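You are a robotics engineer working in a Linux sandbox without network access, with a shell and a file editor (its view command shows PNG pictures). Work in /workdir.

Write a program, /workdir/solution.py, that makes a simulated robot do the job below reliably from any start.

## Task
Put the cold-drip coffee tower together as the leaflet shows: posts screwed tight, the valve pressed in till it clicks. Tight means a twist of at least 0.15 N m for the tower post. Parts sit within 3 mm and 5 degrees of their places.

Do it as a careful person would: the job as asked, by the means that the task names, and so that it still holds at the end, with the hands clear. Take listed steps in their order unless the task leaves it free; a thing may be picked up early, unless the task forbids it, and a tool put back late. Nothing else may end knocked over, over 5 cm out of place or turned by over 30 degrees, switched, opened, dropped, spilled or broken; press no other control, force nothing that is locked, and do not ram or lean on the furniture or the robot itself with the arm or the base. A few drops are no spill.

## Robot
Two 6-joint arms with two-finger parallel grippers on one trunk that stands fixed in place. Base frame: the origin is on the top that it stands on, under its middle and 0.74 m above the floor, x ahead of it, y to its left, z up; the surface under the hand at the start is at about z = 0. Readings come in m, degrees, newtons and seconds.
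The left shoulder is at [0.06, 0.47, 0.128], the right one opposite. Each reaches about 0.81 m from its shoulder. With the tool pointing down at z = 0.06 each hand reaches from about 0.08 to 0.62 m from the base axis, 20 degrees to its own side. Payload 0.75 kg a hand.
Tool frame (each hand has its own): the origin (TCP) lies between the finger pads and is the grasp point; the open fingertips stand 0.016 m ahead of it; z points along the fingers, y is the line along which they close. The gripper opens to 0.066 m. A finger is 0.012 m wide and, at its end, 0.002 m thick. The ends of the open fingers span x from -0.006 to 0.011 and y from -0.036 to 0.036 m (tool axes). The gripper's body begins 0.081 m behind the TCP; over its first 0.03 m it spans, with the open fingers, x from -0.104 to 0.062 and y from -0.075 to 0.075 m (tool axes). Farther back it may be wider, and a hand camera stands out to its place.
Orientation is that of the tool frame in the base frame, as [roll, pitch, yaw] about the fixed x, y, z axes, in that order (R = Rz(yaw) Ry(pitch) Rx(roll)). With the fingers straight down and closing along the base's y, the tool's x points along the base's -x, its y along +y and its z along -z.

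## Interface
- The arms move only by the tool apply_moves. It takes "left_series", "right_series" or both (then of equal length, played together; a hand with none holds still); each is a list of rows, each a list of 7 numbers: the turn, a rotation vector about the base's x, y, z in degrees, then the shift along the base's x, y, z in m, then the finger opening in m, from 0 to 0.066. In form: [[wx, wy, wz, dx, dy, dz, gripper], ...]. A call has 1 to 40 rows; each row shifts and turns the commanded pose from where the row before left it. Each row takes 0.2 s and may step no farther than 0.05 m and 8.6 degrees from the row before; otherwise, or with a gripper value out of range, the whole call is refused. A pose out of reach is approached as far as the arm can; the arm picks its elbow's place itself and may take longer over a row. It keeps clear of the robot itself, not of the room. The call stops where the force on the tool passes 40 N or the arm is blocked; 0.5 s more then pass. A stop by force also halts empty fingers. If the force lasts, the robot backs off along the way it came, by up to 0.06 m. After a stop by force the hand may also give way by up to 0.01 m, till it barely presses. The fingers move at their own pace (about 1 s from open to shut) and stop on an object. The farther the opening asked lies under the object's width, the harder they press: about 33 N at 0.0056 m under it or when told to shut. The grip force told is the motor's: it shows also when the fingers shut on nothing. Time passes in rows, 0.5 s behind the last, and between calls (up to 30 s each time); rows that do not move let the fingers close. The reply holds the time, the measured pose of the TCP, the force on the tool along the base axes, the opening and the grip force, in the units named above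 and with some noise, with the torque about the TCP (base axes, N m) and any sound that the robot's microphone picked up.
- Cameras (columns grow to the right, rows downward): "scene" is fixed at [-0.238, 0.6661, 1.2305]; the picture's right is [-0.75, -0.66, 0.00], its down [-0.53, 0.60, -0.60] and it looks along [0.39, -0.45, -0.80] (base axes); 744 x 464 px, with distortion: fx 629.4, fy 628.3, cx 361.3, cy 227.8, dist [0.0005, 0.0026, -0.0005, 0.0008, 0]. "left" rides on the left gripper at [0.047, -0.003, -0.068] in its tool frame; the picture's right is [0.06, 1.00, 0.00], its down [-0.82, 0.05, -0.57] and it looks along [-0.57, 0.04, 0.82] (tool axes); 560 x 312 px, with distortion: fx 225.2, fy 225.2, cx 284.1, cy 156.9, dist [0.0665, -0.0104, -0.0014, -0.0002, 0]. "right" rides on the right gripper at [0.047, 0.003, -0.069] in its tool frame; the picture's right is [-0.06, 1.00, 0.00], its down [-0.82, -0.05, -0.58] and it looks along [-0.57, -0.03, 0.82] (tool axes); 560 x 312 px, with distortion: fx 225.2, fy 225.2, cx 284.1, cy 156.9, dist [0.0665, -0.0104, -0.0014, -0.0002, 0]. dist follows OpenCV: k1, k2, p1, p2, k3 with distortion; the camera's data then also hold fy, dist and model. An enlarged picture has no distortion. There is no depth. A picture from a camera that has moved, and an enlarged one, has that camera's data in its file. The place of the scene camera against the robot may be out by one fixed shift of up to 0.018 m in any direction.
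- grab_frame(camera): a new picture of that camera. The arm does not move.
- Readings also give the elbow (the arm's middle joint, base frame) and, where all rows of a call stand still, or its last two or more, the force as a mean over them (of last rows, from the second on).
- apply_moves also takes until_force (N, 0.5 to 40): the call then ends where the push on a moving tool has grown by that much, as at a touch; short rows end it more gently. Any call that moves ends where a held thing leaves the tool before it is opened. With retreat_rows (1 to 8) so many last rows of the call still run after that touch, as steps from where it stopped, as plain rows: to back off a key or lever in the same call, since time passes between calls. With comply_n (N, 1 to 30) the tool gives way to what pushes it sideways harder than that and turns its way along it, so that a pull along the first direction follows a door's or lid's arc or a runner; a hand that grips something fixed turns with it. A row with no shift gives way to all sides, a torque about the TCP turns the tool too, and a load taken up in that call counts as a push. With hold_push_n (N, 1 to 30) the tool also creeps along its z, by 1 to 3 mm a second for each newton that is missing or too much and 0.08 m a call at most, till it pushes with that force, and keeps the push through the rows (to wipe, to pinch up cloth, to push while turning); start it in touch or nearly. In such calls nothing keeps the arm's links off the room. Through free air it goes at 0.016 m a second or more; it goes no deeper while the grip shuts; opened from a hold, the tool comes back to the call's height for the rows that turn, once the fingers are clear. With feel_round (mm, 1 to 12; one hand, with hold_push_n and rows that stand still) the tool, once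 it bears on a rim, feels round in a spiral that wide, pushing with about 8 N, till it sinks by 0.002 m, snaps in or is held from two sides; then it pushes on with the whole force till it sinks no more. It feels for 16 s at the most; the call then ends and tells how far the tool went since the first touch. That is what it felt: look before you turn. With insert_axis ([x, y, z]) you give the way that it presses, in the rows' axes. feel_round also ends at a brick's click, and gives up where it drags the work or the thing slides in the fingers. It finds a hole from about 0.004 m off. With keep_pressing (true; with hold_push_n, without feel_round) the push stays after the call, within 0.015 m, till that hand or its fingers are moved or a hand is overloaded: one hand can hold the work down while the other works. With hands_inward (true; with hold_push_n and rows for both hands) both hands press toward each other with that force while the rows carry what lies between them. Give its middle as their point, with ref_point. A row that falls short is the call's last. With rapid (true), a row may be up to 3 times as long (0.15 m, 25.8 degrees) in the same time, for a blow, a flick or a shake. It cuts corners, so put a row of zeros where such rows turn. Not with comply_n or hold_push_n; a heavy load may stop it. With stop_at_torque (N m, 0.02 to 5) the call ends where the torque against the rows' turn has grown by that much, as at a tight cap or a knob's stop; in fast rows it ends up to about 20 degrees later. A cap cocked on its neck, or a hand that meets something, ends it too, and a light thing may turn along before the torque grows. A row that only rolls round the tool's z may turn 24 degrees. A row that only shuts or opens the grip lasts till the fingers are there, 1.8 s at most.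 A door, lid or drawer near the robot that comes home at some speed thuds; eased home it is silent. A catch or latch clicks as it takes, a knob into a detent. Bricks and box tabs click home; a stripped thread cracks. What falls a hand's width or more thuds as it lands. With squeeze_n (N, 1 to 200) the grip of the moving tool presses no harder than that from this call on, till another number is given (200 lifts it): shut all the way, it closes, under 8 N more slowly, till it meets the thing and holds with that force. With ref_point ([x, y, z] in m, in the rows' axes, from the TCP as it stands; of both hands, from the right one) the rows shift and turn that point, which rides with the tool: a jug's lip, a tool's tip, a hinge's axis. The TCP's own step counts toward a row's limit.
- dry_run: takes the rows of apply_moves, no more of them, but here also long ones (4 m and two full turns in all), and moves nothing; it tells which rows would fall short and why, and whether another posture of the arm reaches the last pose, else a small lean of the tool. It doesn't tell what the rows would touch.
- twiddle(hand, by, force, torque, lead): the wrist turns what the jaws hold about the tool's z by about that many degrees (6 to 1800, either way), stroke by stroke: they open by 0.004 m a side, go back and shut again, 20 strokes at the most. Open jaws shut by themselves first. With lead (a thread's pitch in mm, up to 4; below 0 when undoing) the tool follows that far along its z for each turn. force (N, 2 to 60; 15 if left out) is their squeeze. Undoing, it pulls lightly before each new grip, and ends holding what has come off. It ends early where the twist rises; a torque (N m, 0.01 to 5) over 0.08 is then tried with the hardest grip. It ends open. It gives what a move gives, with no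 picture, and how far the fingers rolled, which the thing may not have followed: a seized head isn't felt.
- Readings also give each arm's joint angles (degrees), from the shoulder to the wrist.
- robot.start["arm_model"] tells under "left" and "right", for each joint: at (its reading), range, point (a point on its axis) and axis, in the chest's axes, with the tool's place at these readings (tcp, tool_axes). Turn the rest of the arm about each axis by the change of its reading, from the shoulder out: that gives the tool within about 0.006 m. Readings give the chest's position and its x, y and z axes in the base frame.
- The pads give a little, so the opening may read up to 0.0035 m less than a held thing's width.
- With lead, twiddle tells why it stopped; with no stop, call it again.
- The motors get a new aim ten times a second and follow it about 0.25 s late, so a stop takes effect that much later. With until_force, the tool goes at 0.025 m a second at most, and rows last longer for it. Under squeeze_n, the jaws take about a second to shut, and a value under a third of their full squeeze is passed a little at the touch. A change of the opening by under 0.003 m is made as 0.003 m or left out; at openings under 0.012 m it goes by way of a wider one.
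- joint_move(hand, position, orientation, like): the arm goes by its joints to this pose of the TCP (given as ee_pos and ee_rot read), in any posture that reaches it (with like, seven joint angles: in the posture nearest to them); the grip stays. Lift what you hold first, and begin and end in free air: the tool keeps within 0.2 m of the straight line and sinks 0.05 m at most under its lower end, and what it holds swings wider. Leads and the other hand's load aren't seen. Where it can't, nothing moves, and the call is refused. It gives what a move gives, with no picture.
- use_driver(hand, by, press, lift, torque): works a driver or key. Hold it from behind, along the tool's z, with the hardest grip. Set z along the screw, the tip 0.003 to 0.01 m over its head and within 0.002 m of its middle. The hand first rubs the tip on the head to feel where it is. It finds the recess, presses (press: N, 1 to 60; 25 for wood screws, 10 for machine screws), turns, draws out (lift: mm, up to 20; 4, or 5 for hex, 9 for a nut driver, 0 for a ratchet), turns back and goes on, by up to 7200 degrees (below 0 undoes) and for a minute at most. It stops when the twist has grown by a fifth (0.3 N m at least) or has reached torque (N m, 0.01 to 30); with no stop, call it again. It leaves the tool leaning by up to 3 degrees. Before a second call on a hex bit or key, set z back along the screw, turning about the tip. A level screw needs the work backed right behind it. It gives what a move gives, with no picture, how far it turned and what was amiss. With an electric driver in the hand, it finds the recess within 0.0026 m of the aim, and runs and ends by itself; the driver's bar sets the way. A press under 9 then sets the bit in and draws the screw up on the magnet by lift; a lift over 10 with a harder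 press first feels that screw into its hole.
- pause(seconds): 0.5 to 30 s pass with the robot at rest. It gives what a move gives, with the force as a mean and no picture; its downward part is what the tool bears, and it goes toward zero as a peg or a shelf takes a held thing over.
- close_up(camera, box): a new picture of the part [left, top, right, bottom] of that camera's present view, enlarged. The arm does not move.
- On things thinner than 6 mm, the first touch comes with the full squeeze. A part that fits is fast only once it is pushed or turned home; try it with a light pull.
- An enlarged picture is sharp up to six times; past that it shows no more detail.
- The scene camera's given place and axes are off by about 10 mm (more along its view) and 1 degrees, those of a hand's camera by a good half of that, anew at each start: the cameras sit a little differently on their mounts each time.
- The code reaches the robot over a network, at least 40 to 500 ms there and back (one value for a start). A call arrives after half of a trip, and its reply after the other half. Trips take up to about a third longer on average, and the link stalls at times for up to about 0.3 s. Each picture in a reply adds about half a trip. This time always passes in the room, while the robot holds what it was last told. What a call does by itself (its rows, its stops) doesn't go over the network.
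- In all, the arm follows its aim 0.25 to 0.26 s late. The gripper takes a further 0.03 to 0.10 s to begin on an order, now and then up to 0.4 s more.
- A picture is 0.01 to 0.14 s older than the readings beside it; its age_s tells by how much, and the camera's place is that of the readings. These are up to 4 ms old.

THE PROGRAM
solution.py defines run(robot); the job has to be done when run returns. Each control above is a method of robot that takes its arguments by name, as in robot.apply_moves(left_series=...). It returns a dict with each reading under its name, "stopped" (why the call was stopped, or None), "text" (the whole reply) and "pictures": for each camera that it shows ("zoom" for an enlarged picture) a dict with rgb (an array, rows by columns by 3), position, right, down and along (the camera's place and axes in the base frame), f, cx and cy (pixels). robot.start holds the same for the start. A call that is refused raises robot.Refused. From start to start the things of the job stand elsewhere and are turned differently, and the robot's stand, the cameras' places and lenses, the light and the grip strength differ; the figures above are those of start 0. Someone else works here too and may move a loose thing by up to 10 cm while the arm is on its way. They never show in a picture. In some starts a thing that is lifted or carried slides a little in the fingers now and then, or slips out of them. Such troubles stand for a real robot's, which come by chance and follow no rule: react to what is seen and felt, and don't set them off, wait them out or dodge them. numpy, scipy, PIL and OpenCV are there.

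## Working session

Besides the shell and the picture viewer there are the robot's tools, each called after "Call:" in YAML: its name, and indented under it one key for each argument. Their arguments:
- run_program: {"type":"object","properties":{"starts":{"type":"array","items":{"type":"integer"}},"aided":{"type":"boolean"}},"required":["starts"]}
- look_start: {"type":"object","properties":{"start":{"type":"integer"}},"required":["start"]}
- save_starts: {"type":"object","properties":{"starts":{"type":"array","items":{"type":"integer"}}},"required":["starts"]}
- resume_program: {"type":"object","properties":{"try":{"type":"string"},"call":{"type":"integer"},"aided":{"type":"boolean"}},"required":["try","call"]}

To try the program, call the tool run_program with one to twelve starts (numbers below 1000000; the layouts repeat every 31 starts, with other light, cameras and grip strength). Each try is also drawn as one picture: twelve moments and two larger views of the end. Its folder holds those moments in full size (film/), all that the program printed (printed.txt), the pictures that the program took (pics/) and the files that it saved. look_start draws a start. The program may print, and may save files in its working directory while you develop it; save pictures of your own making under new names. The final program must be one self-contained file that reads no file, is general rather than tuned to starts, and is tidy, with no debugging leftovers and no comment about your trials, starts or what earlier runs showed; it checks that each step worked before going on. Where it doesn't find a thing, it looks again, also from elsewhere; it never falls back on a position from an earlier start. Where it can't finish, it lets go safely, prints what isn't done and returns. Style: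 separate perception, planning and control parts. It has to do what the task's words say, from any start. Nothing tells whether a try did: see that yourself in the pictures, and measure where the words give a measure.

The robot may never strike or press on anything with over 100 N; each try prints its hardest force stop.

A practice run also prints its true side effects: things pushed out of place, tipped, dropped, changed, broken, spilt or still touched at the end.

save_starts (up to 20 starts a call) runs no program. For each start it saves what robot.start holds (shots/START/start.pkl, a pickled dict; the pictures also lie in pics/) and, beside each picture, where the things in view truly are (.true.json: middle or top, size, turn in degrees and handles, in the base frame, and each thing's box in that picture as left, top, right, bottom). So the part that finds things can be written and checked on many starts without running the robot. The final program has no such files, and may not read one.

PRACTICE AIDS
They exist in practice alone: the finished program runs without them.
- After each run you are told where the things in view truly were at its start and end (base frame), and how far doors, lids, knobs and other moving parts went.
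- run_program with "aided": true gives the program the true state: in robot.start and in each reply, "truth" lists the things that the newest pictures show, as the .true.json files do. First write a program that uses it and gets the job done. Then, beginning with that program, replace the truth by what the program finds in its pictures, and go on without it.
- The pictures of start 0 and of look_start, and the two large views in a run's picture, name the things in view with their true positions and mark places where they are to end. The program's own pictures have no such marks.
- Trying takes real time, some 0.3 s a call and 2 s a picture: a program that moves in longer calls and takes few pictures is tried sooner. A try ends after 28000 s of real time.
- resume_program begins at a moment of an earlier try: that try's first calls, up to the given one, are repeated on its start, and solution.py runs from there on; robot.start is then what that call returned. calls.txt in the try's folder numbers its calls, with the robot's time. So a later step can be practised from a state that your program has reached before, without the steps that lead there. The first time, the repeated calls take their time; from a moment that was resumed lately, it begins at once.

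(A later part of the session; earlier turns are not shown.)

```bash
cd /workdir && cat src/80_task.py
```

```text
# ======================================================================================
# TASK
# ======================================================================================

@dataclass(frozen=True)
class Step:
    """A line of the leaflet, in millimetres: a part goes onto its support, and in by `depth`."""
    shape: Shape
    support: Shape
    at: tuple
    depth: float
    drops: tuple = (0,)
    fastening: float = 0    # how much of the way is made by screwing or pressing
    twist: float = 0        # the degrees by which it is started on its thread


STEPS = [
    Step(CARAFE, BASE, (0, 0, 24), 6),
    Step(FUNNEL, CARAFE, (0, 0, 65), 7),
    Step(DARK_SHELF, BASE, (0, 0, 124), 22),
    *(Step(POST, BASE, (x, y, 136), 10, fastening=5, twist=30) for x, y in STUDS),
    Step(CUP, DARK_SHELF, (0, 0, -6), 18),
    Step(STONE, CUP, (0, 0, 21.5), 52.5, (0, 4, 8, 13, 18)),
    Step(DISH, CUP, (0, 0, 67), 7),
    Step(PALE_SHELF, BASE, (0, 0, 222), 14),
    Step(VALVE, PALE_SHELF, (0, 0, -12), 24, fastening=3),
    Step(FLASK, VALVE, (0, 0, 29), 11),
    Step(LID, FLASK, (0, 0, 72), 8),
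]
FURNITURE = [LEAFLET, RACK, BLOCK]


class Scout:
    """Gets to know the table, and finds again what has moved."""
    SWEEP = [(0.3, 0), (0.3, -0.3), (0.5, 0), (0.5, -0.3), (0.15, -0.2), (0.3, 0.25), (0.15, 0.2), (0.55, 0.2), (0.3, -0.5)]

    def __init__(self, world, hands):
        self.world, self.hands = world, hands

    def turn_of(self, name):
        """Gets the other arm out of the way, and returns the named hand."""
        self.hands[OTHER_HAND[name]].park()
        return self.hands[name]

    def fold_arms(self):
        eye = self.world.mount("scene")[:3, 3]
        points = np.array(list(itertools.product(np.linspace(0.1, 0.55, 8), np.linspace(-0.5, 0.4, 12), (0, 0.1))))
        for hand in self.hands.values():
            hand.parking = parking(hand.name, eye, points, 1.0 + 3 * (np.abs(points[:, Y]) < 0.15))[0]
            hand.arm.take_over()
            hand.arm.follow([at_waist(FOLDED[0], hand.arm.q[WAIST]), hand.parking], 0.2)

    def survey(self, base):
        """Finds all things, and calibrates the arms and the cameras on them."""
        world = self.world
        self.fold_arms()
        shots = [world.panorama()]
        world.find(shots)
        if not base.known:
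            self.search()
        if not base.known:
            raise Trouble("the base can't be found")
        for hand in self.hands.values():
            inward = -1 if hand.name == "left" else 1
            targets = [(carry(world.pose(base), 0.06 * UP[None])[0], 0.3)] * 3
            targets += [(SHOULDERS[hand.name] * [1, 1, 0] + turn(Z, inward * waist * DEG)[:3, X] * 0.34, 0.38)
                        for waist in (80, 45, 5)]
            seen_from = []
            for target, distance in targets:
                if shot := self.turn_of(hand.name).look_from_afar(target, distance, seen_from):
                    shots.append(shot)
                    world.observe_fingers(shot)
                    world.review(shot, [base])
                    world.estimate.solve(1)
        world.confirm(shots)
        world.find(shots[:0:-1] + shots[:1])
        for thing in self.loose_parts():
            if thing.shape.round and not world.stands_flat(thing):
                self.study(thing)
        world.estimate.solve()

    def study(self, thing):
        """Looks at a newly found thing from several sides, and forgets it if that doesn't bear it out."""
        world = self.world
        shots = [world.photograph("scene", carry(world.pose(thing), thing.shape.skin))]
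        shots += self.views(world.centre(thing), 0.27, 2)
        if thing.shape.round:
            world.reconsider(shots, thing)
        world.confirm(shots, [thing])

    def views(self, target, distance, count, points=None):
        """Shots of a place by the empty hands, the nearer hand first, each from a new posture."""
        for name in sorted(HANDS, key=lambda name: length(SHOULDERS[name] - target)):
            seen_from = []
            while count and len(seen_from) < 2 and not self.hands[name].held:
                if not (shot := self.turn_of(name).look_from_afar(target, distance, seen_from, points)):
                    break
                count -= 1
                yield shot

    def loose_parts(self):
        return [thing for thing in self.world.placed() if thing.bearer is None and thing.shape not in FURNITURE]

    def missing(self):
        return [thing for thing in self.world.lost() if thing.shape not in FURNITURE]

    def take_stock(self):
        """Checks from the scene camera that the loose parts are still where they were."""
        world = self.world
        for hand in self.hands.values():
            if not hand.held:
                hand.park()
        for thing in self.loose_parts():
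            world.loosen_on_table(thing, 2)
        shot = world.panorama()
        for thing, verdict in world.review(shot).items():
            if thing.shape is BASE:
                if world.verify([shot], thing) is False:
                    world.lose(thing)
            elif verdict is False and thing.bearer is None:
                world.loosen_on_table(thing, 8)
                if world.look("scene", [thing])[1][thing] is False:
                    world.lose(thing)

    def _searching_views(self):
        for hand in self.hands.values():
            hand.park()
        places = [thing.last_seen * [1, 1, 0] for thing in self.missing() if thing.last_seen is not None]
        for place in places:
            yield self.world.photograph("scene", place + 0.13 * np.array(list(itertools.product((-1, 1), (-1, 1), (0, 1)))))
        yield self.world.panorama()
        for place in places:
            yield from self.views(place, 0.3, 2)
        colours = [thing.shape.colour for thing in self.missing()]
        for place in [self.world.centre(thing) for thing in self.loose_parts() if thing.shape.colour in colours]:
            yield from self.views(place, 0.25, 1)
        for place in self.SWEEP:
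            yield from self.views(np.array([*place, 0]), 0.3, 1)

    def search(self):
        """Looks for the missing parts: where they were last seen, at the parts that look alike, then all over."""
        world, views = self.world, self._searching_views()
        while self.missing() and (shot := next(views, None)):
            if shot.name in HANDS:
                world.confirm([shot], [thing for thing in self.loose_parts() if thing.shape is not BASE])
            wanted = self.missing()
            world.find([shot])
            for thing in wanted:
                if thing.known:
                    self.study(thing)


class Builder:
    """Puts the tower together, step by step."""
    ATTEMPTS = 9

    def __init__(self, robot):
        self.world = World(Link(robot), [BASE, *FURNITURE, *(step.shape for step in STEPS)])
        self.hands = {name: Hand(self.world, name) for name in HANDS}
        self.scout = Scout(self.world, self.hands)
        self.base = self.world.things[0]
        self.parts = {}         # the thing that was chosen for each step
        self.done = []
        self.failures = []
        self.errand = None

    def room_of(self, name, *but):
        return Room(self.world, name, but, self.hands[OTHER_HAND[name]].parking)

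    def loaded_hand(self):
        return next((hand for hand in self.hands.values() if hand.held), None)

    def seat_of(self, step):
        support = next(thing for thing in self.world.things if thing.shape is step.support)
        return Seat(support, shift(*np.array(step.at) * MM + step.fastening * MM * UP), (step.depth - step.fastening) * MM,
                    tuple(drop * MM for drop in step.drops), step.twist * DEG, step.fastening * MM)

    def build(self):
        self.scout.survey(self.base)
        for step in STEPS:
            self.install(step)
            self.done.append(step)

    def install(self, step):
        """Works at a step till it is done; each attempt goes on from how things are then."""
        self.world.link.clicks = 0
        for attempt in range(self.ATTEMPTS):
            try:
                self.world.sum_up()
                if attempt:
                    self.recover(step)
                if self.is_placed(step) or self.place(step):
                    return self.fasten(step) if step.fastening else None
            except Exception as trouble:
                print(f"{step.shape.name}: {trouble}")
                self.failures += [self.errand] if self.errand else []
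        raise Trouble(f"the {step.shape.name} could not be put in its place")

    def is_placed(self, step):
        return step in self.parts and self.parts[step].seated

    def recover(self, step):
        """Gets the hands clear and looks how things are."""
        for hand in self.hands.values():
            hand.recover()
        self.scout.take_stock()
        thing, seat = self.parts.get(step), self.seat_of(step)
        if thing and not thing.known and self.base.known:
            last_seen = thing.last_seen
            if length((last_seen - seat.pose(self.world)[:3, 3])[:2]) < 0.04 and not self.check(thing, seat):
                thing.last_seen = last_seen

    def place(self, step):
        """Brings the step's part to its seat, or only to a better place on the table; tells which."""
        world, hand = self.world, self.loaded_hand()
        if not hand or not self.base.known:
            self.scout.search()
        if not self.base.known:
            raise Trouble("the base can't be found")
        if not hand:
            hand = self.fetch(step)
        elif self.failures.count(self.errand) > 1:
            self.put_down(step)
            return False
        thing, seat = self.errand.thing, self.errand.seat
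        if not seat.support:
            hand.put_down(seat)
            return False
        world.loosen_on_table(self.base, 1)
        hand.insert(seat, hand.bring(seat, self.overhead()), self.hands[OTHER_HAND[hand.name]])
        if seat.twist:
            hand.swing(shift(*seat.pose(world)[:3, 3]), -seat.twist)
            thing.turned = seat.twist
        hand.let_go()
        if not self.check(thing, seat, hand):
            raise Trouble(f"the {step.shape.name} has not stayed in its place")
        return True

    def fetch(self, step):
        """Picks up a part for the step; returns the hand that holds it."""
        self.errand, seat = None, self.seat_of(step)
        things = [thing for thing in self.scout.loose_parts() if thing.shape is step.shape]
        if not things:
            raise Trouble(f"the {step.shape.name} can't be found")
        errands = [Dispatcher(self.world, {name: self.room_of(name, thing) for name in HANDS}, step.shape, seat)
                   .errand(thing, self.failures) for thing in things]
        errand = min(errands, key=lambda errand: errand.cost)
        if not np.isfinite(errand.cost):
            raise Trouble(f"no hand can bring the {step.shape.name} to its place")
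        self.errand, self.parts[step] = errand, errand.thing
        hand = self.scout.turn_of(errand.hand)
        hand.take(errand.thing, errand.grasp)
        hand.rise(0.04)
        hand.inspect()
        return hand

    def put_down(self, step):
        """Sets the held part down wherever that can be done."""
        hand = self.loaded_hand()
        rooms = {name: self.room_of(name, hand.held) for name in HANDS}
        ways = Dispatcher(self.world, rooms, step.shape, self.seat_of(step)).ways_down(hand.held, hand.grasp)
        if not ways:
            raise Trouble(f"there is no place to put the {step.shape.name} down")
        hand.put_down(ways[(self.failures.count(self.errand) - 2) % len(ways)])

    def overhead(self):
        return max(self.world.pose(thing)[Z, 3] + thing.shape.height for thing in self.world.tower(self.base)) + 0.015

    def check(self, thing, seat, hand=None):
        """Looks whether a thing is in its seat. If not, it counts as loose from here on, or as lost."""
        world, shots = self.world, []
        usual = doubt(1.5, 2 + seat.proud / MM / 2, 2.5, 1.5)

        def expect():
            world.assume(thing, shift(z=-seat.proud / 2) @ seat.pose(world), usual, seat.support)

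        expect()
        shots += [hand.look(thing)[0]] if hand else []
        shots.append(world.look("scene", [thing])[0])
        more = self.scout.views(world.centre(thing), 0.22, 3, carry(world.pose(thing), thing.shape.skin))
        while True:
            seen = any([world.observe(shot, thing) for shot in shots]) or world.look_harder(shots, thing, usual)
            if seen and seat.takes(world, thing):
                break
            if not (shot := next(more, None)):
                world.assume_loose(thing, world.pose(thing), 3)
                verdicts = [world.observe(shot, thing) for shot in shots]
                if verdicts.count(True) <= max(verdicts.count(False), 1):
                    world.disown(thing)
                return False
            expect()
            world.review(shot)
            shots.insert(0, shot)
        if not seat.proud:
            world.assume(thing, seat.pose(world), doubt(0.7, 0.3, 0.3, 0.4), seat.support)
            for shot in shots:
                world.observe(shot, thing)
        return True

    def fasten(self, step):
        """Screws or presses the step's part home, and checks that it is."""
        world, thing, seat = self.world, self.parts[step], self.seat_of(step)
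        self.errand = None
        hand = self.screw(thing) if step.shape is POST else self.press(thing)
        world.loosen_on_table(self.base, 2)
        if not self.check(thing, seat, hand):
            raise Trouble(f"the {step.shape.name} has come out of its place")
        home = shift(z=-seat.proud) @ seat.pose(world)
        if world.pose(thing)[Z, 3] - home[Z, 3] > 3 * MM:
            raise Trouble(f"the {step.shape.name} is not home")
        world.assume(thing, home, doubt(0.3, 0.3, 0.3, 0.4), seat.support)

    def screw(self, post):
        axis = shift(*self.world.pose(post)[:3, 3])
        strokes = {name: best_stroke(self.room_of(name), axis) for name in HANDS}
        name = min(HANDS, key=lambda name: strokes[name].cost)
        if not np.isfinite(strokes[name].cost):
            raise Trouble("no hand can turn the post")
        self.scout.turn_of(name).screw(post, strokes[name])
        return self.hands[name]

    def press(self, valve):
        if self.world.link.clicks:
            return None
        floor = 0.029 * UP
        pokes = {name: best_poke(self.room_of(name), carry(self.world.pose(valve), floor[None])[0]) for name in HANDS}
        name = min(HANDS, key=lambda name: pokes[name][0])
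        if not np.isfinite(pokes[name][0]):
            raise Trouble("no hand can press the valve")
        self.scout.turn_of(name).press(valve, floor, pokes[name][1])
        if not self.world.link.clicks:
            raise Trouble("the valve has not clicked")
        return self.hands[name]

    def finish(self):
        """Lets go of what is still held, and gets the hands clear."""
        for hand in self.hands.values():
            hand.recover()
            if hand.held:
                self.put_down(STEPS[len(self.done)])
            hand.park()


def run(robot):
    builder = Builder(robot)
    for work in (builder.build, builder.finish):
        try:
            work()
        except Exception as trouble:
            print(f"Stopped: {trouble}.")
    left = [step.shape.name for step in STEPS if step not in builder.done]
    print("Not done: " + ", ".join(left) + "." if left else "The tower is built.")
```

```bash
cd /workdir && cat src/75_hand.py
```

```text
class Hand:
    """One arm at work: it moves by the world's calibration and keeps the world up to date."""
    IN_GRIP = np.array([2 * MM, 0.7 * MM, 2 * MM, 2 * DEG, 4 * DEG, 2 * DEG])
    NUDGED = doubt(1.5, 1.5, 1, 1.5)
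    TOUCH, HARD_PUSH = 8.0, 34.0
    TIGHT = 0.2
    SHUT = 3 * MM
    TRIALS = np.array([(0, 0), (0, 0), (2, 0), (-1, 1.7), (-1, -1.7), (1.5, 2.6), (-3, 0), (1.5, -2.6)]) * MM

    def __init__(self, world, name):
        self.world, self.name = world, name
        self.arm, self.flaws = Arm(world.link, name), world.flaws[name]
        self.grasp = None
        self.parking = at_waist(FOLDED[1], 0)

    @property
    def tool(self):
        return self.world.tool(self.name)

    @property
    def held(self):
        return self.world.held_by(self.name)

    @property
    def parked(self):
        return np.abs(self.arm.q - self.parking).max() < 3 * DEG

    def room(self, *but, caution=1):
        return Room(self.world, self.name, but, caution=caution)

    # Moving

    def travel(self, q, margin=20 * MM):
        """Goes to a posture by a free path; where there is none that keeps the margin, by a closer and slower one."""
        room, load = self.room(), self.held and (self.held.shape, self.held.local)
        for share in (1, 0.55, 0.25):
            if (path := route(room, self.arm.q, q, self.arm.opening, load, share * margin)) is not None:
                return self.arm.follow(path, 0.05 + 0.15 * share)
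        raise Trouble(f"the {self.name} arm has no free path")

    def travel_to(self, tool):
        self.travel(self.flaws.readings(tool))

    def glide(self, tool, speed=0.06, free=True):
        """Moves the tool in a straight line."""
        nudge = nudge_between(self.tool, tool)
        count = int(max(length(nudge[:3]) / 0.015, length(nudge[3:]) / (5 * DEG))) + 1
        self.follow(nudged_many(self.tool, np.outer(np.arange(1, count + 1) / count, nudge)), speed, free)

    def follow(self, tools, speed, free):
        q = self.flaws.readings(tools)
        steps = np.abs(np.diff(q, axis=0, prepend=self.arm.q[None]))
        if not np.all((q > JOINT_RANGE[:, 0]) & (q < JOINT_RANGE[:, 1]) & (steps < 60 * DEG)):
            raise Trouble(f"the {self.name} arm can't go straight on")
        self.arm.follow([q], speed, free)

    def settle(self, tool, within=0.7 * MM):
        """Glides to a pose and corrects what is left over."""
        for _ in range(5):
            self.glide(tool)
            error = nudge_between(self.tool, tool)
            if length(error[:2]) < within and abs(error[Z]) < 2.5 * MM and length(error[3:]) < 0.5 * DEG:
                return

    def rise(self, height):
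        """Goes straight up, by the height or as far as the arm reaches."""
        tools = shift(z=np.linspace(height, 0, 8, endpoint=False)) @ self.tool
        within_reach = tools[np.isfinite(strain(self.flaws.readings(tools)))]
        if len(within_reach):
            self.glide(within_reach[0], 0.08)

    def swing(self, axis, angle):
        """Turns the hand about the z of a pose."""
        if length(nudge_between(axis @ turn(Y, np.pi), self.tool, True)[3:]) < 3 * DEG:
            self.arm.roll(-angle)
        else:
            spins = np.linspace(0, angle, int(abs(angle) / (4 * DEG)) + 2)[1:]
            self.follow(axis @ turn(Z, spins) @ inverse(axis) @ self.tool, 0.2, False)

    def park(self):
        if not self.parked:
            self.travel(self.parking)

    def recover(self):
        """Gets the hand clear after a trouble; a thing that has left the fingers counts as lost."""
        if self.arm.grip == 0:
            self.arm.set_grip(0)
            if self.held and self.arm.opening < self.SHUT:
                self.world.lose(self.held)
            elif not self.held and self.arm.opening > self.SHUT:
                self.arm.set_grip(self.arm.opening + 0.01)
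        if self.tool[Z, 3] < 0.36 and not self.parked:
            self.rise(0.05)

    # Looking

    def look(self, *things, around=()):
        """Looks at the things past the fingertips; returns the shot and the verdicts."""
        tips = carry(self.tool, np.array([[0, -0.5, 0], [0, 0.5, 0]]) * (self.arm.opening + 0.02) + FINGERTIP * UP)
        return self.world.look(self.name, things, [tips, *around])

    def look_from_afar(self, target, distance, seen_from, points=None, steepness=58):
        """Photographs the target from a posture unlike those listed, and lists that too; None if there is none."""
        world, other = self.world, OTHER_HAND[self.name]
        blockers = [(thing.shape, world.pose(thing)) for thing in world.placed()
                    if thing.shape.distance(carry(inverse(world.pose(thing)), target[None]))[0] > 0.03]
        blockers += FIXTURES + arm_shapes(world.links(other), world.link.opening(other))
        q = viewpoint(self.room(), target, distance, steepness, blockers, seen_from)
        if q is None:
            return None
        self.travel(q, Room.FAR)
        seen_from.append(q)
        return world.photograph(self.name, points)

    def look_on(self, thing, support):
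        """Looks from the side at a thing that the other hand holds over its support, and makes way again."""
        world, pose = self.world, self.world.pose(thing)
        points = carry(pose, np.vstack([thing.shape.skin, 0.06 * np.eye(3), -0.06 * np.eye(3)]))
        if shot := self.look_from_afar(pose[:3, 3], 0.24, [], points, steepness=30):
            world.review(shot, [support, thing])
        self.park()
        return [shot] if shot else []

    # Taking and letting go

    def sight(self, thing):
        """Makes sure that a thing is still where it was; else it counts as lost."""
        world = self.world
        world.loosen_on_table(world.root(thing), 1.5 if thing.seated else 4)
        shot, _ = self.look(thing)
        if thing.seated and not world.verify([shot], thing.bearer):
            world.verify([shot, world.look("scene", world.tower(thing))[0]], thing.bearer)
        verdict = world.observe(shot, thing)
        if verdict is None:
            verdict = world.look("scene", [thing])[1][thing]
        if not verdict and not world.look_harder([shot], thing, self.NUDGED):
            world.lose(thing)
            raise Trouble(f"the {thing.shape.name} is not where it was")
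        return shot

    def reach(self, thing, grasp, pose):
        """Brings the open fingers round a thing, looking twice on the way. `pose` gives the thing's spin."""
        def pinching():
            return nudged(pose, nudge_between(pose, self.world.pose(thing), thing.shape.round)) @ grasp.tool

        self.arm.set_grip(grasp.opening)
        standoffs = pinching() @ shift(z=-STANDOFF * np.array([2.4, 2, 1.6, 1.3, 1]))
        self.travel_to(standoffs[np.argmin(np.maximum(self.room().cost(standoffs, grasp.opening), 0.2))])
        self.world.observe_fingers(self.sight(thing))
        self.settle(pinching() @ shift(z=-STANDOFF), 1.5 * MM)
        self.sight(thing)
        room = self.room(thing, caution=0.5)
        if not np.isfinite(way_costs(room, pinching()[None], grasp.opening, True)[0]):
            if not np.isfinite(way_costs(room, pinching()[None], grasp.release, True)[0]):
                raise Trouble(f"there is no room to take the {thing.shape.name} this way")
            self.arm.set_grip(grasp.release)
        self.settle(pinching() @ shift(z=-0.016))
        for within in (3.5 * MM, 5 * MM):
            self.glide(pinching(), 0.04, free=False)
            if self.arm.push > self.TOUCH:
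                break
            if length(nudge_between(self.tool, pinching())[:3]) < within:
                return
        self.glide(self.tool @ shift(z=-STANDOFF))
        raise Trouble(f"the fingers met something on the way to the {thing.shape.name}")

    def take(self, thing, grasp):
        world = self.world
        self.reach(thing, grasp, levelled(thing.shape, world.pose(thing)))
        self.pinch(thing, grasp)
        pose = world.pose(thing)
        aside = carry(inverse(self.tool) @ pose, grasp.point[None])[0, Y]
        world.assume(thing, shift(*-aside * self.tool[:3, Y]) @ pose, self.IN_GRIP, self.name, grasp.point)
        self.grasp = grasp

    def pinch(self, thing, grasp):
        opening = self.arm.grip
        self.arm.set_grip(0)
        if not self.has(grasp):
            self.arm.set_grip(opening)
            self.glide(self.tool @ shift(z=-STANDOFF))
            raise Trouble(f"the fingers missed the {thing.shape.name}")

    def has(self, grasp):
        return -4.5 * MM < self.arm.opening - grasp.width < 2 * MM

    def inspect(self):
        """Finds out how the held thing lies in the fingers now; returns the shots that it took."""
        world, thing = self.world, self.held
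        if self.arm.opening < self.SHUT:
            raise Trouble(f"the {thing.shape.name} has slipped out")
        world.loosen(thing, self.IN_GRIP)
        shots, verdicts = [], []
        for look in (lambda: self.look(thing), lambda: world.look("scene", [thing])):
            shot, verdict = look()
            shots.append(shot)
            verdicts.append(verdict[thing])
            if verdict[thing] or world.look_harder([shot], thing, self.IN_GRIP):
                return shots
        if False in verdicts or not self.has(self.grasp):
            raise Trouble(f"the {thing.shape.name} can't be made out in the hand")
        return shots

    def let_go(self):
        thing = self.held
        self.arm.set_grip(max(self.grasp.release, self.arm.opening + 6 * MM))
        self.world.assume_loose(thing, self.world.pose(thing), 6, spin=6)
        self.rise(0.05)

    # Setting down

    def aim(self, goal, height):
        """The tool pose that brings the held thing to a height over its goal."""
        pose = self.world.pose(self.held)
        nudge = nudge_between(pose, shift(z=height) @ goal, self.held.shape.round)
        return nudged(pose, nudge) @ inverse(self.held.local)

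    def height_over(self, goal):
        return self.world.pose(self.held)[Z, 3] - goal[Z, 3]

    def bring(self, seat, overhead):
        """Carries the held thing to well over its seat; returns the height at which it is to be let go."""
        world, thing = self.world, self.held
        for goal in placements(self.room(caution=0.4), thing, self.grasp, seat.pose(world), seat)[:4]:
            heights = np.linspace(max(overhead - goal[Z, 3], seat.depth + 0.02), seat.depth + 0.01, 8)
            tools = shift(z=heights) @ goal @ inverse(thing.local)
            try:
                self.travel_to(tools[np.argmin(np.maximum(strain(self.flaws.readings(tools)), 1))])
            except Interrupted:
                raise
            except Trouble:
                continue
            return goal[Z, 3] - seat.pose(world)[Z, 3]
        raise Trouble(f"the {thing.shape.name} can't be set down as it is held")

    def insert(self, seat, drop, helper):
        """Lines the held thing up with its seat and lowers it.

        Where it catches, the helping hand looks on, and it is tried again, also a little to the side.
        """
        world, thing, tower = self.world, self.held, self.world.root(seat.support)
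        self.inspect()
        if self.height_over(seat.pose(world)) > seat.depth + 0.03:
            self.glide(self.aim(seat.pose(world), self.height_over(seat.pose(world))))
        for trial, aside in enumerate(self.TRIALS):
            self.glide(self.aim(seat.pose(world), seat.depth + 8 * MM))
            shots = [*self.inspect(), world.look("scene", [thing, seat.support])[0]]
            if trial % 3 == 1 or not world.verify(shots, seat.support):
                shots += helper.look_on(thing, seat.support)
            if world.verify(shots, seat.support) is False:
                raise Trouble("the tower is not where it was")
            goal = shift(*aside) @ seat.pose(world)
            self.settle(self.aim(goal, seat.depth + 3 * MM), 0.5 * MM)
            self.lower(goal, seat.depth, drop or -seat.proud - 0.015)
            self.inspect()
            if seat.takes(world, thing, drop):
                return
            self.rise(seat.depth + 4 * MM - self.height_over(goal))
            world.loosen_on_table(tower, 1.5)
        raise Trouble(f"the {thing.shape.name} doesn't go into its place")

    def put_down(self, rest):
        """Sets the held thing on the table, by feel."""
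        self.bring(rest, 0.07)
        self.settle(self.aim(rest.local, 0.03), 2 * MM)
        self.lower(rest.local, 0, -0.02)
        self.let_go()

    def lower(self, goal, depth, until):
        """Lowers the held thing in short steps, till it is at this height or something bears it."""
        wanted = self.height_over(goal)
        while wanted > until:
            wanted = max(wanted - (8 * MM if 10 * MM < wanted < depth - 4 * MM else 3 * MM), until)
            self.glide(self.aim(goal, wanted), 0.03, free=False)
            if self.arm.push > self.TOUCH:
                return

    # Fastening

    def screw(self, post, stroke):
        """Turns a post down, stroke by stroke, till its thread has run out and the wrist has felt it tight."""
        def axis():
            return shift(*self.world.pose(post)[:3, 3])

        self.reach(post, stroke.entry, axis())
        self.glide(axis() @ stroke.grasp.tool)
        lean, limit = stroke.grasp.lean * DEG, max(post.turned, THREAD) + 400 * DEG
        spin, firm = 0.0, 0
        while post.turned < THREAD + 70 * DEG + lean or (firm < 2 and post.turned < limit):
            self.swing(axis(), stroke.back - spin)
            self.world.loosen(post, doubt(0.2, 1, 0.2, 1))
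            self.sight(post)
            self.settle(axis() @ turn(Z, stroke.back) @ stroke.grasp.tool)
            self.pinch(post, stroke.grasp)
            sweep = min(stroke.sweep, max(THREAD - post.turned, 0) + 45 * DEG)
            firm += self.wind(post, axis(), sweep, self.TIGHT * np.cos(lean))
            spin = stroke.back - sweep
            self.arm.set_grip(stroke.grasp.opening)
        self.swing(axis(), -spin)
        self.glide(axis() @ stroke.entry.tool)
        self.glide(self.tool @ shift(z=-STANDOFF))
        if not firm:
            raise Trouble("the post doesn't get tight")

    def wind(self, post, axis, sweep, tight):
        """Turns a pinched post, briskly while it runs free; tells whether it was felt to be tight."""
        firm = False
        while sweep > 0:
            piece = min(sweep, np.clip(THREAD - 40 * DEG - post.turned, 15 * DEG, 110 * DEG))
            self.swing(axis, -piece)
            sweep, post.turned = sweep - piece, post.turned + piece
            firm |= post.turned > THREAD - 45 * DEG and self.arm.twist > tight
        return firm

    def press(self, thing, point, tool):
        """Presses on a point of a thing with the shut fingers, ever harder, till a click is heard."""
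        link = self.world.link
        self.arm.set_grip(0)
        self.travel_to(shift(z=0.03) @ tool)
        self.world.loosen(thing, doubt(1, 1.5, 1, 1))
        self.sight(thing)
        tool = frame(tool[:3, :3], carry(self.world.pose(thing), point[None])[0]) @ shift(*-POKE_POINT)
        self.settle(shift(z=0.014) @ tool)
        self.glide(shift(z=0.006) @ tool, 0.03, free=False)
        clicks, depth = link.clicks, -0.004
        while link.clicks == clicks and self.arm.push < self.HARD_PUSH and depth < 0.07:
            self.arm.strain_toward(self.flaws.readings(shift(z=-depth) @ tool))
            depth += np.interp(self.arm.push, (15, self.HARD_PUSH), (2.5 * MM, 1 * MM))
        self.rise(0.04)
```

```bash
cd /workdir && cat src/54_grasps.py src/56_errands.py
```

```text
@dataclass(frozen=True)
class Pinch:
    """A place at which a part can be taken, in millimetres; the fingertips go `reach` past it."""
    height: float
    width: float
    reach: float = 5
    at: tuple = (0, 0)
    yaws: tuple = tuple(range(0, 360, 15))
    cost: float = 0.0
    on_pad: float = 2       # where along the tool's x the pads meet the part


SHELF_PINCHES = [Pinch(8, 56, 4, (-26, 0), (0, 180), 0.2), Pinch(8, 56, 4, (26, 0), (0, 180), 0.2),
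                 Pinch(8, 32, 4, (0, 43), (90, 270)), Pinch(8, 32, 4, (0, 62), (90, 270), 0.7)]
PINCHES = {
    CARAFE: [Pinch(64, 54, 6)],
    FUNNEL: [Pinch(14, 58)],
    DARK_SHELF: SHELF_PINCHES,
    POST: [Pinch(74, 22, 8, on_pad=0), Pinch(50, 22, 8, cost=1.5, on_pad=0)],
    CUP: [Pinch(64, 54, 7), Pinch(40, 54, 7, cost=1.5)],
    STONE: [Pinch(38.5, 12, 4)],
    DISH: [Pinch(14, 58)],
    PALE_SHELF: SHELF_PINCHES,
    VALVE: [Pinch(33, 48)],
    FLASK: [Pinch(73, 54)],
    LID: [Pinch(23, 18, 4), Pinch(10.5, 56, 3, cost=2)],
}
STANDOFF = 45 * MM
DROP_COST = 150         # for each metre that a part is let fall
CRAMPED_COST = 4        # for taking a part with the fingers barely wider than it


@dataclass(frozen=True)
class Grasp:
    """A way to hold a part: the tool leans about the line between the pads, away from the part's axis."""
    pinch: Pinch
    lean: float
    yaw: float

    @property
    def width(self):
        return self.pinch.width * MM

    @property
    def opening(self):
        return min(self.width + 14 * MM, FULLY_OPEN)

    @property
    def release(self):
        return self.width + 6 * MM

    @property
    def point(self):
        return np.array([*self.pinch.at, self.pinch.height]) * MM

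    def tool(self):
        """The tool's pose in the part's axes."""
        return (shift(*self.point) @ turn(Z, self.yaw * DEG) @ turn(Y, (180 - self.lean) * DEG)
                @ shift(-self.pinch.on_pad * MM, 0, self.pinch.reach * MM - FINGERTIP))


@functools.cache
def grasps_of(shape):
    """All the grasps that the open hand can come to, along its own axis, without touching the part."""
    grasps = []
    for pinch, lean in itertools.product(PINCHES[shape], range(-170, 181, 10)):
        for yaws in [pinch.yaws] if shape.round else [(yaw,) for yaw in pinch.yaws]:
            grasp = Grasp(pinch, lean, yaws[0])
            hand = np.vstack([part.skin for part in (GRIPPER_BODY, *fingers(grasp.opening))])
            hand = np.vstack([hand - back * UP for back in (0, 0.015, 0.03)])
            if shape.distance(carry(grasp.tool, hand[length(hand) < 0.15])).min() > 2 * MM:
                grasps += [Grasp(pinch, lean, yaw) for yaw in yaws]
    return grasps


def levelled(shape, pose):
    """A round part's pose, spun about its axis so that its y is level."""
    if not shape.round or abs(pose[Z, Z]) > 0.995:
        return pose
    return pose @ turn(Z, np.arctan2(pose[Z, Y], pose[Z, X]))


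def way_costs(room, tools, opening, taking, rise=0.03):
    """The cost of working at each tool pose and of rising from it; in taking, also of coming along its axis."""
    slant = np.arccos(np.clip(-tools[:, Z, Z], -1, 1))
    costs = np.where(slant < 75 * DEG, (slant / (40 * DEG)) ** 2, np.inf)
    ways = [(tools, 1), (shift(z=rise) @ tools, 0.3)]
    if taking:
        costs += np.where(np.abs(tools[:, Z, Y]) < 0.6, 10 * tools[:, Z, Y] ** 2, np.inf)
        ways += [(tools @ shift(z=-back), 0.15) for back in (STANDOFF, STANDOFF / 2)]
    for way, weight in ways:
        rows = np.flatnonzero(np.isfinite(costs))
        costs[rows] += weight * room.cost(way[rows], opening)
    return costs


def by_pinch(shape):
    """A shape's grasps, pinch by pinch: one of them, and the tool poses of all."""
    for _, grasps in itertools.groupby(grasps_of(shape), lambda grasp: grasp.pinch):
        grasps = list(grasps)
        yield grasps[0], np.array([grasp.tool for grasp in grasps])


def taking_costs(room, shape, pose):
    """The cost of each of a shape's grasps, for taking it from this pose."""
    costs = []
    for grasp, tools in by_pinch(shape):
        cost = way_costs(room, pose @ tools, grasp.opening, True)
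        cramped = ~np.isfinite(cost)
        cost[cramped] = CRAMPED_COST + way_costs(room, pose @ tools[cramped], grasp.release, True)
        costs.append(cost + grasp.pinch.cost / 2)
    return np.concatenate(costs)


def best_of_like(shape, costs):
    """For each grasp, the least cost among those that hold the part alike; more if there is little choice."""
    if not shape.round:
        return costs
    alike = costs.reshape(-1, len(Pinch.yaws))
    return np.repeat(alike.min(axis=1) + 2 / np.maximum(np.isfinite(alike).sum(axis=1), 1) ** 2, len(Pinch.yaws))


@dataclass(frozen=True)
class Seat:
    """Where a part is let go: a pose on its support (None for the table), into which it goes by `depth`."""
    support: object
    local: np.ndarray
    depth: float
    drops: tuple = (0.0,)       # the heights from which it may fall into place
    twist: float = 0.0          # how far it is turned clockwise before it is let go
    proud: float = 0.0          # how much deeper it goes when it is screwed or pressed home

    @property
    def entry(self):
        """The height over the seat from which a part is lined up."""
        return self.depth + 0.012

    @property
    def twists(self):
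        return [turn(Z, -twist) for twist in {0, self.twist / 2, self.twist}]

    def pose(self, world):
        return world.pose(self.support) @ self.local

    def takes(self, world, thing, drop=0.0):
        """Whether the thing is in this seat, or the drop above it."""
        error = nudge_between(shift(z=drop) @ self.pose(world), world.pose(thing), thing.shape.round)
        level = -self.proud - 6 * MM < error[Z] < min(3.5 * MM, self.depth / 2)
        return level and length(error[:2]) < 5 * MM and length(error[3:]) < 5 * DEG


def setting_costs(room, goals, hold, grasp, seat):
    """The cost of letting go at goals on a seat, with the tool at `hold` in the part's axes; a row for each drop."""
    return np.array([DROP_COST * drop + grasp.pinch.cost / 2 + np.mean(
        [way_costs(room, shift(z=drop) @ goals @ twist @ hold, grasp.release, False, max(seat.entry - drop, 0.03))
         for twist in seat.twists], axis=0) for drop in seat.drops])


def seating_costs(room, shape, pose, seat):
    """The cost of each of a shape's grasps, for putting it on the seat, which is at this pose."""
    costs = [setting_costs(room, pose, tools, grasp, seat).min(axis=0) for grasp, tools in by_pinch(shape)]
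    return best_of_like(shape, np.concatenate(costs))


def placements(room, thing, grasp, pose, seat):
    """The poses, best first, at which a held thing can be let go on the seat, spun any way that is alike."""
    goals = pose @ turn(Z, np.arange(0, 360 if thing.shape.round else 1, 7.5) * DEG)
    costs = setting_costs(room, goals, inverse(thing.local), grasp, seat).ravel()
    goals = np.concatenate([shift(z=drop) @ goals for drop in seat.drops])
    return goals[np.argsort(costs)[:np.isfinite(costs).sum()]]


@dataclass(frozen=True)
class Stroke:
    """A way to turn a standing post: come to it by `entry`, change to `grasp`, and swing about the post."""
    entry: Grasp
    grasp: Grasp
    back: float         # how far it can swing counterclockwise from the grasp's yaw
    sweep: float        # and then clockwise
    cost: float


TURNING_PINCHES = [PINCHES[POST][0], PINCHES[POST][1], Pinch(26, 22, 8, on_pad=0)]


def best_stroke(room, pose):
    """The stroke that gets most turning done. The pose of the post must not be spun."""
    yaw = bearing(room.hand, pose[:3, 3]) / DEG
    entries = [Grasp(TURNING_PINCHES[0], lean, yaw) for lean in range(0, 70, 10)]
    costs = way_costs(room, pose @ np.array([entry.tool for entry in entries]), entries[0].opening, True)
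    entry, spins = entries[costs.argmin()], np.arange(-165, 166, 5) * DEG
    strokes = [Stroke(entry, entry, 0, 0, np.inf)]
    for pinch, lean in itertools.product(TURNING_PINCHES, (0, 15, 25, 35, 45, 55)):
        grasp = Grasp(pinch, lean, yaw)
        if (lean > 0 and pinch is TURNING_PINCHES[-1]) or strokes[-1].sweep > 1.5 * np.pi:
            continue
        tools = pose @ turn(Z, spins) @ grasp.tool
        steady = np.append(np.abs(np.diff(room.flaws.readings(tools), axis=0)).max(axis=1) < 15 * DEG, True)
        runs, _ = ndimage.label(np.isfinite(room.cost(tools, grasp.opening)) & steady)
        free = spins[(runs == runs[len(spins) // 2]) & (runs > 0)]
        if len(free) > 6:
            cost = costs.min() + 2 * np.pi / np.ptp(free) + lean / 40 + pinch.cost / 10
            strokes.append(Stroke(entry, grasp, free.max(), np.ptp(free), cost))
    return min(strokes, key=lambda stroke: stroke.cost)


POKE_POINT = np.array([3 * MM, 0, FINGERTIP])


def best_poke(room, point):
    """The cost and the tool pose for pressing down on a point with the shut fingers."""
    lean, aside = np.array(list(itertools.product(range(0, 70, 10), range(-45, 46, 15)))).T * DEG
    tools = shift(*point) @ turn(Z, bearing(room.hand, point) + aside) @ turn(Y, np.pi - lean) @ shift(*-POKE_POINT)
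    costs = way_costs(room, shift(z=7 * MM) @ tools, 0, False) + 0.1 * np.abs(aside)
    return costs.min(), tools[costs.argmin()]


@dataclass(eq=False)
class Errand:
    """A hand takes a thing by a grasp and sets it on a seat."""
    cost: float
    hand: str
    thing: Thing
    grasp: Grasp
    seat: Seat


DETOUR_COST = 4.5


def rests(world, thing):
    """Seats on free parts of the table, at the most upright attitude in which the thing rests safely."""
    shape = thing.shape
    spots = np.array(list(itertools.product(np.arange(0.13, 0.52, 0.02), np.arange(-0.4, 0.41, 0.02), [0.01])))
    others = FIXTURES + [(other.shape, world.pose(other)) for other in world.placed() if other is not thing]
    space = np.min([other.distance(carry(inverse(pose), spots)) for other, pose in others], axis=0) - shape.radius
    chosen = []
    for k in np.argsort(0.03 * length(spots - [0.3, 0, 0]) - np.minimum(space, 0.06)):
        if space[k] > 0.01 and all(length(spots[k] - other) > 0.1 for other in chosen):
            chosen.append(spots[k])
    ways = attitudes(shape, [resting_tilts(shape)[shape is VALVE]])[::4]
    return [Seat(None, shift(*spot[:2]) @ way, 0.01) for spot in chosen[:10 if len(ways) == 1 else 5] for way in ways]


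def dislikes(failures, hand, shape):
    """An extra cost for each of a shape's grasps that is like one that has failed."""
    turns = np.array([grasp.tool[:3, :3] for grasp in grasps_of(shape)])
    unlike = [3 - np.sum(turns * errand.grasp.tool[:3, :3], axis=(1, 2))
              for errand in failures if errand.hand == hand and errand.thing.shape is shape]
    return sum(0.3 + 1.5 * np.exp(-5 * difference) for difference in unlike)


class Dispatcher:
    """Chooses by which hand and grasp, and by way of which rest on the table, a part gets to its seat."""

    def __init__(self, world, rooms, shape, seat):
        self.world, self.rooms, self.shape, self.seat = world, rooms, shape, seat
        self.seating = self._setting(seat)

    def _setting(self, seat):
        return {hand: seating_costs(room, self.shape, seat.pose(self.world), seat) for hand, room in self.rooms.items()}

    def _taking(self, pose):
        return {hand: taking_costs(room, self.shape, levelled(self.shape, pose)) for hand, room in self.rooms.items()}

    def _onward(self, rest):
        return min((costs + self.seating[hand]).min() for hand, costs in self._taking(rest.local).items())

    def _best(self, thing, taking, seat, setting, extra=0):
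        costs = np.array([taking[hand] + setting[hand] for hand in HANDS]) + extra
        row, column = np.unravel_index(costs.argmin(), costs.shape)
        return Errand(costs[row, column], HANDS[row], thing, grasps_of(self.shape)[column], seat)

    def errand(self, thing, failures):
        """The best errand for a thing that lies about; its cost is infinite if there is none."""
        taking = {hand: costs + dislikes(failures, hand, self.shape)
                  for hand, costs in self._taking(self.world.pose(thing)).items()}
        best = self._best(thing, taking, self.seat, self.seating)
        least = sum(min(costs.min() for costs in part.values()) for part in (taking, self.seating))
        for rest in rests(self.world, thing):
            if best.cost > least + DETOUR_COST and np.isfinite(onward := self._onward(rest)):
                detour = self._best(thing, taking, rest, self._setting(rest), onward + DETOUR_COST)
                best = min(best, detour, key=lambda errand: errand.cost)
        return best

    def ways_down(self, thing, grasp):
        """The rests on which a held thing can be put down, best first."""
        column, options = grasps_of(self.shape).index(grasp), []
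        for rest in rests(self.world, thing):
            cost = seating_costs(self.rooms[thing.bearer], self.shape, rest.local, rest)[column]
            if np.isfinite(cost):
                options.append((cost + min(self._onward(rest), 30), rest))
        return [rest for _, rest in sorted(options, key=lambda option: option[0])]
```

```bash
cd /workdir && (time python3 dev/replay.py old 025) 2>&1 | tail -16
```

```text
025/11 off [-3.  1. -6.] rot [1.  0.1 0.7] res rms 141.0 max 344.9 carafe1 Y 91 N 26 gated 9 misfit 9.4 lost ['filter stone', 'sprinkler dish'] 88s
025/12 off [-4. -4.  0.] rot [-0.1  0.2  0.1] res rms 1.2 max 2.4 pale shelf10 Y 107 N 2 gated 1 misfit 6.0 lost [] 26s
025/13 off [ 5. -2. -0.] rot [0.  0.  0.2] res rms 1.4 max 4.0 cup7 Y 109 N 0 gated 0 misfit 6.1 lost [] 33s
025/14 off [  2. -10.   0.] rot [-0.2 -0.   0.4] res rms 1.8 max 4.9 carafe1 Y 91 N 22 gated 11 misfit 10.5 lost [] 37s
025/15 off [-6. -1. -0.] rot [-0.   0.   0.3] res rms 3.3 max 11.6 cup7 Y 119 N 1 gated 1 misfit 6.0 lost [] 32s
025/16 off [2. 0. 0.] rot [-0.   0.1  0.3] res rms 0.9 max 1.6 flask12 Y 117 N 0 gated 0 misfit 5.3 lost [] 23s
025/17 off [ 6. -1. -0.] rot [-0.   0.   0.1] res rms 0.6 max 1.2 pale shelf10 Y 101 N 3 gated 2 misfit 4.2 lost [] 24s
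025/18 off [11.  2. -0.] rot [ 0.   0.  -0.1] res rms 1.3 max 2.4 dark shelf3 Y 112 N 1 gated 1 misfit 7.1 lost [] 49s
025/19 off [12. -3.  0.] rot [-0.1  0.1  0.3] res rms 1.8 max 4.8 lid13 Y 104 N 5 gated 2 misfit 11.1 lost [] 28s
025/ 3 off [-1.  6. -0.] rot [ 0.2 -0.1 -0.5] res rms 4.6 max 16.0 pale shelf10 Y 101 N 1 gated 0 misfit 5.7 lost ['rack'] 37s
025/ 5 off [17. -1. -0.] rot [-0.  -0.3 -0.4] res rms 3.6 max 12.3 flask12 Y 125 N 1 gated 1 misfit 4.5 lost [] 46s

real	3m37.818s
user	6m49.597s
sys	0m5.763s
```

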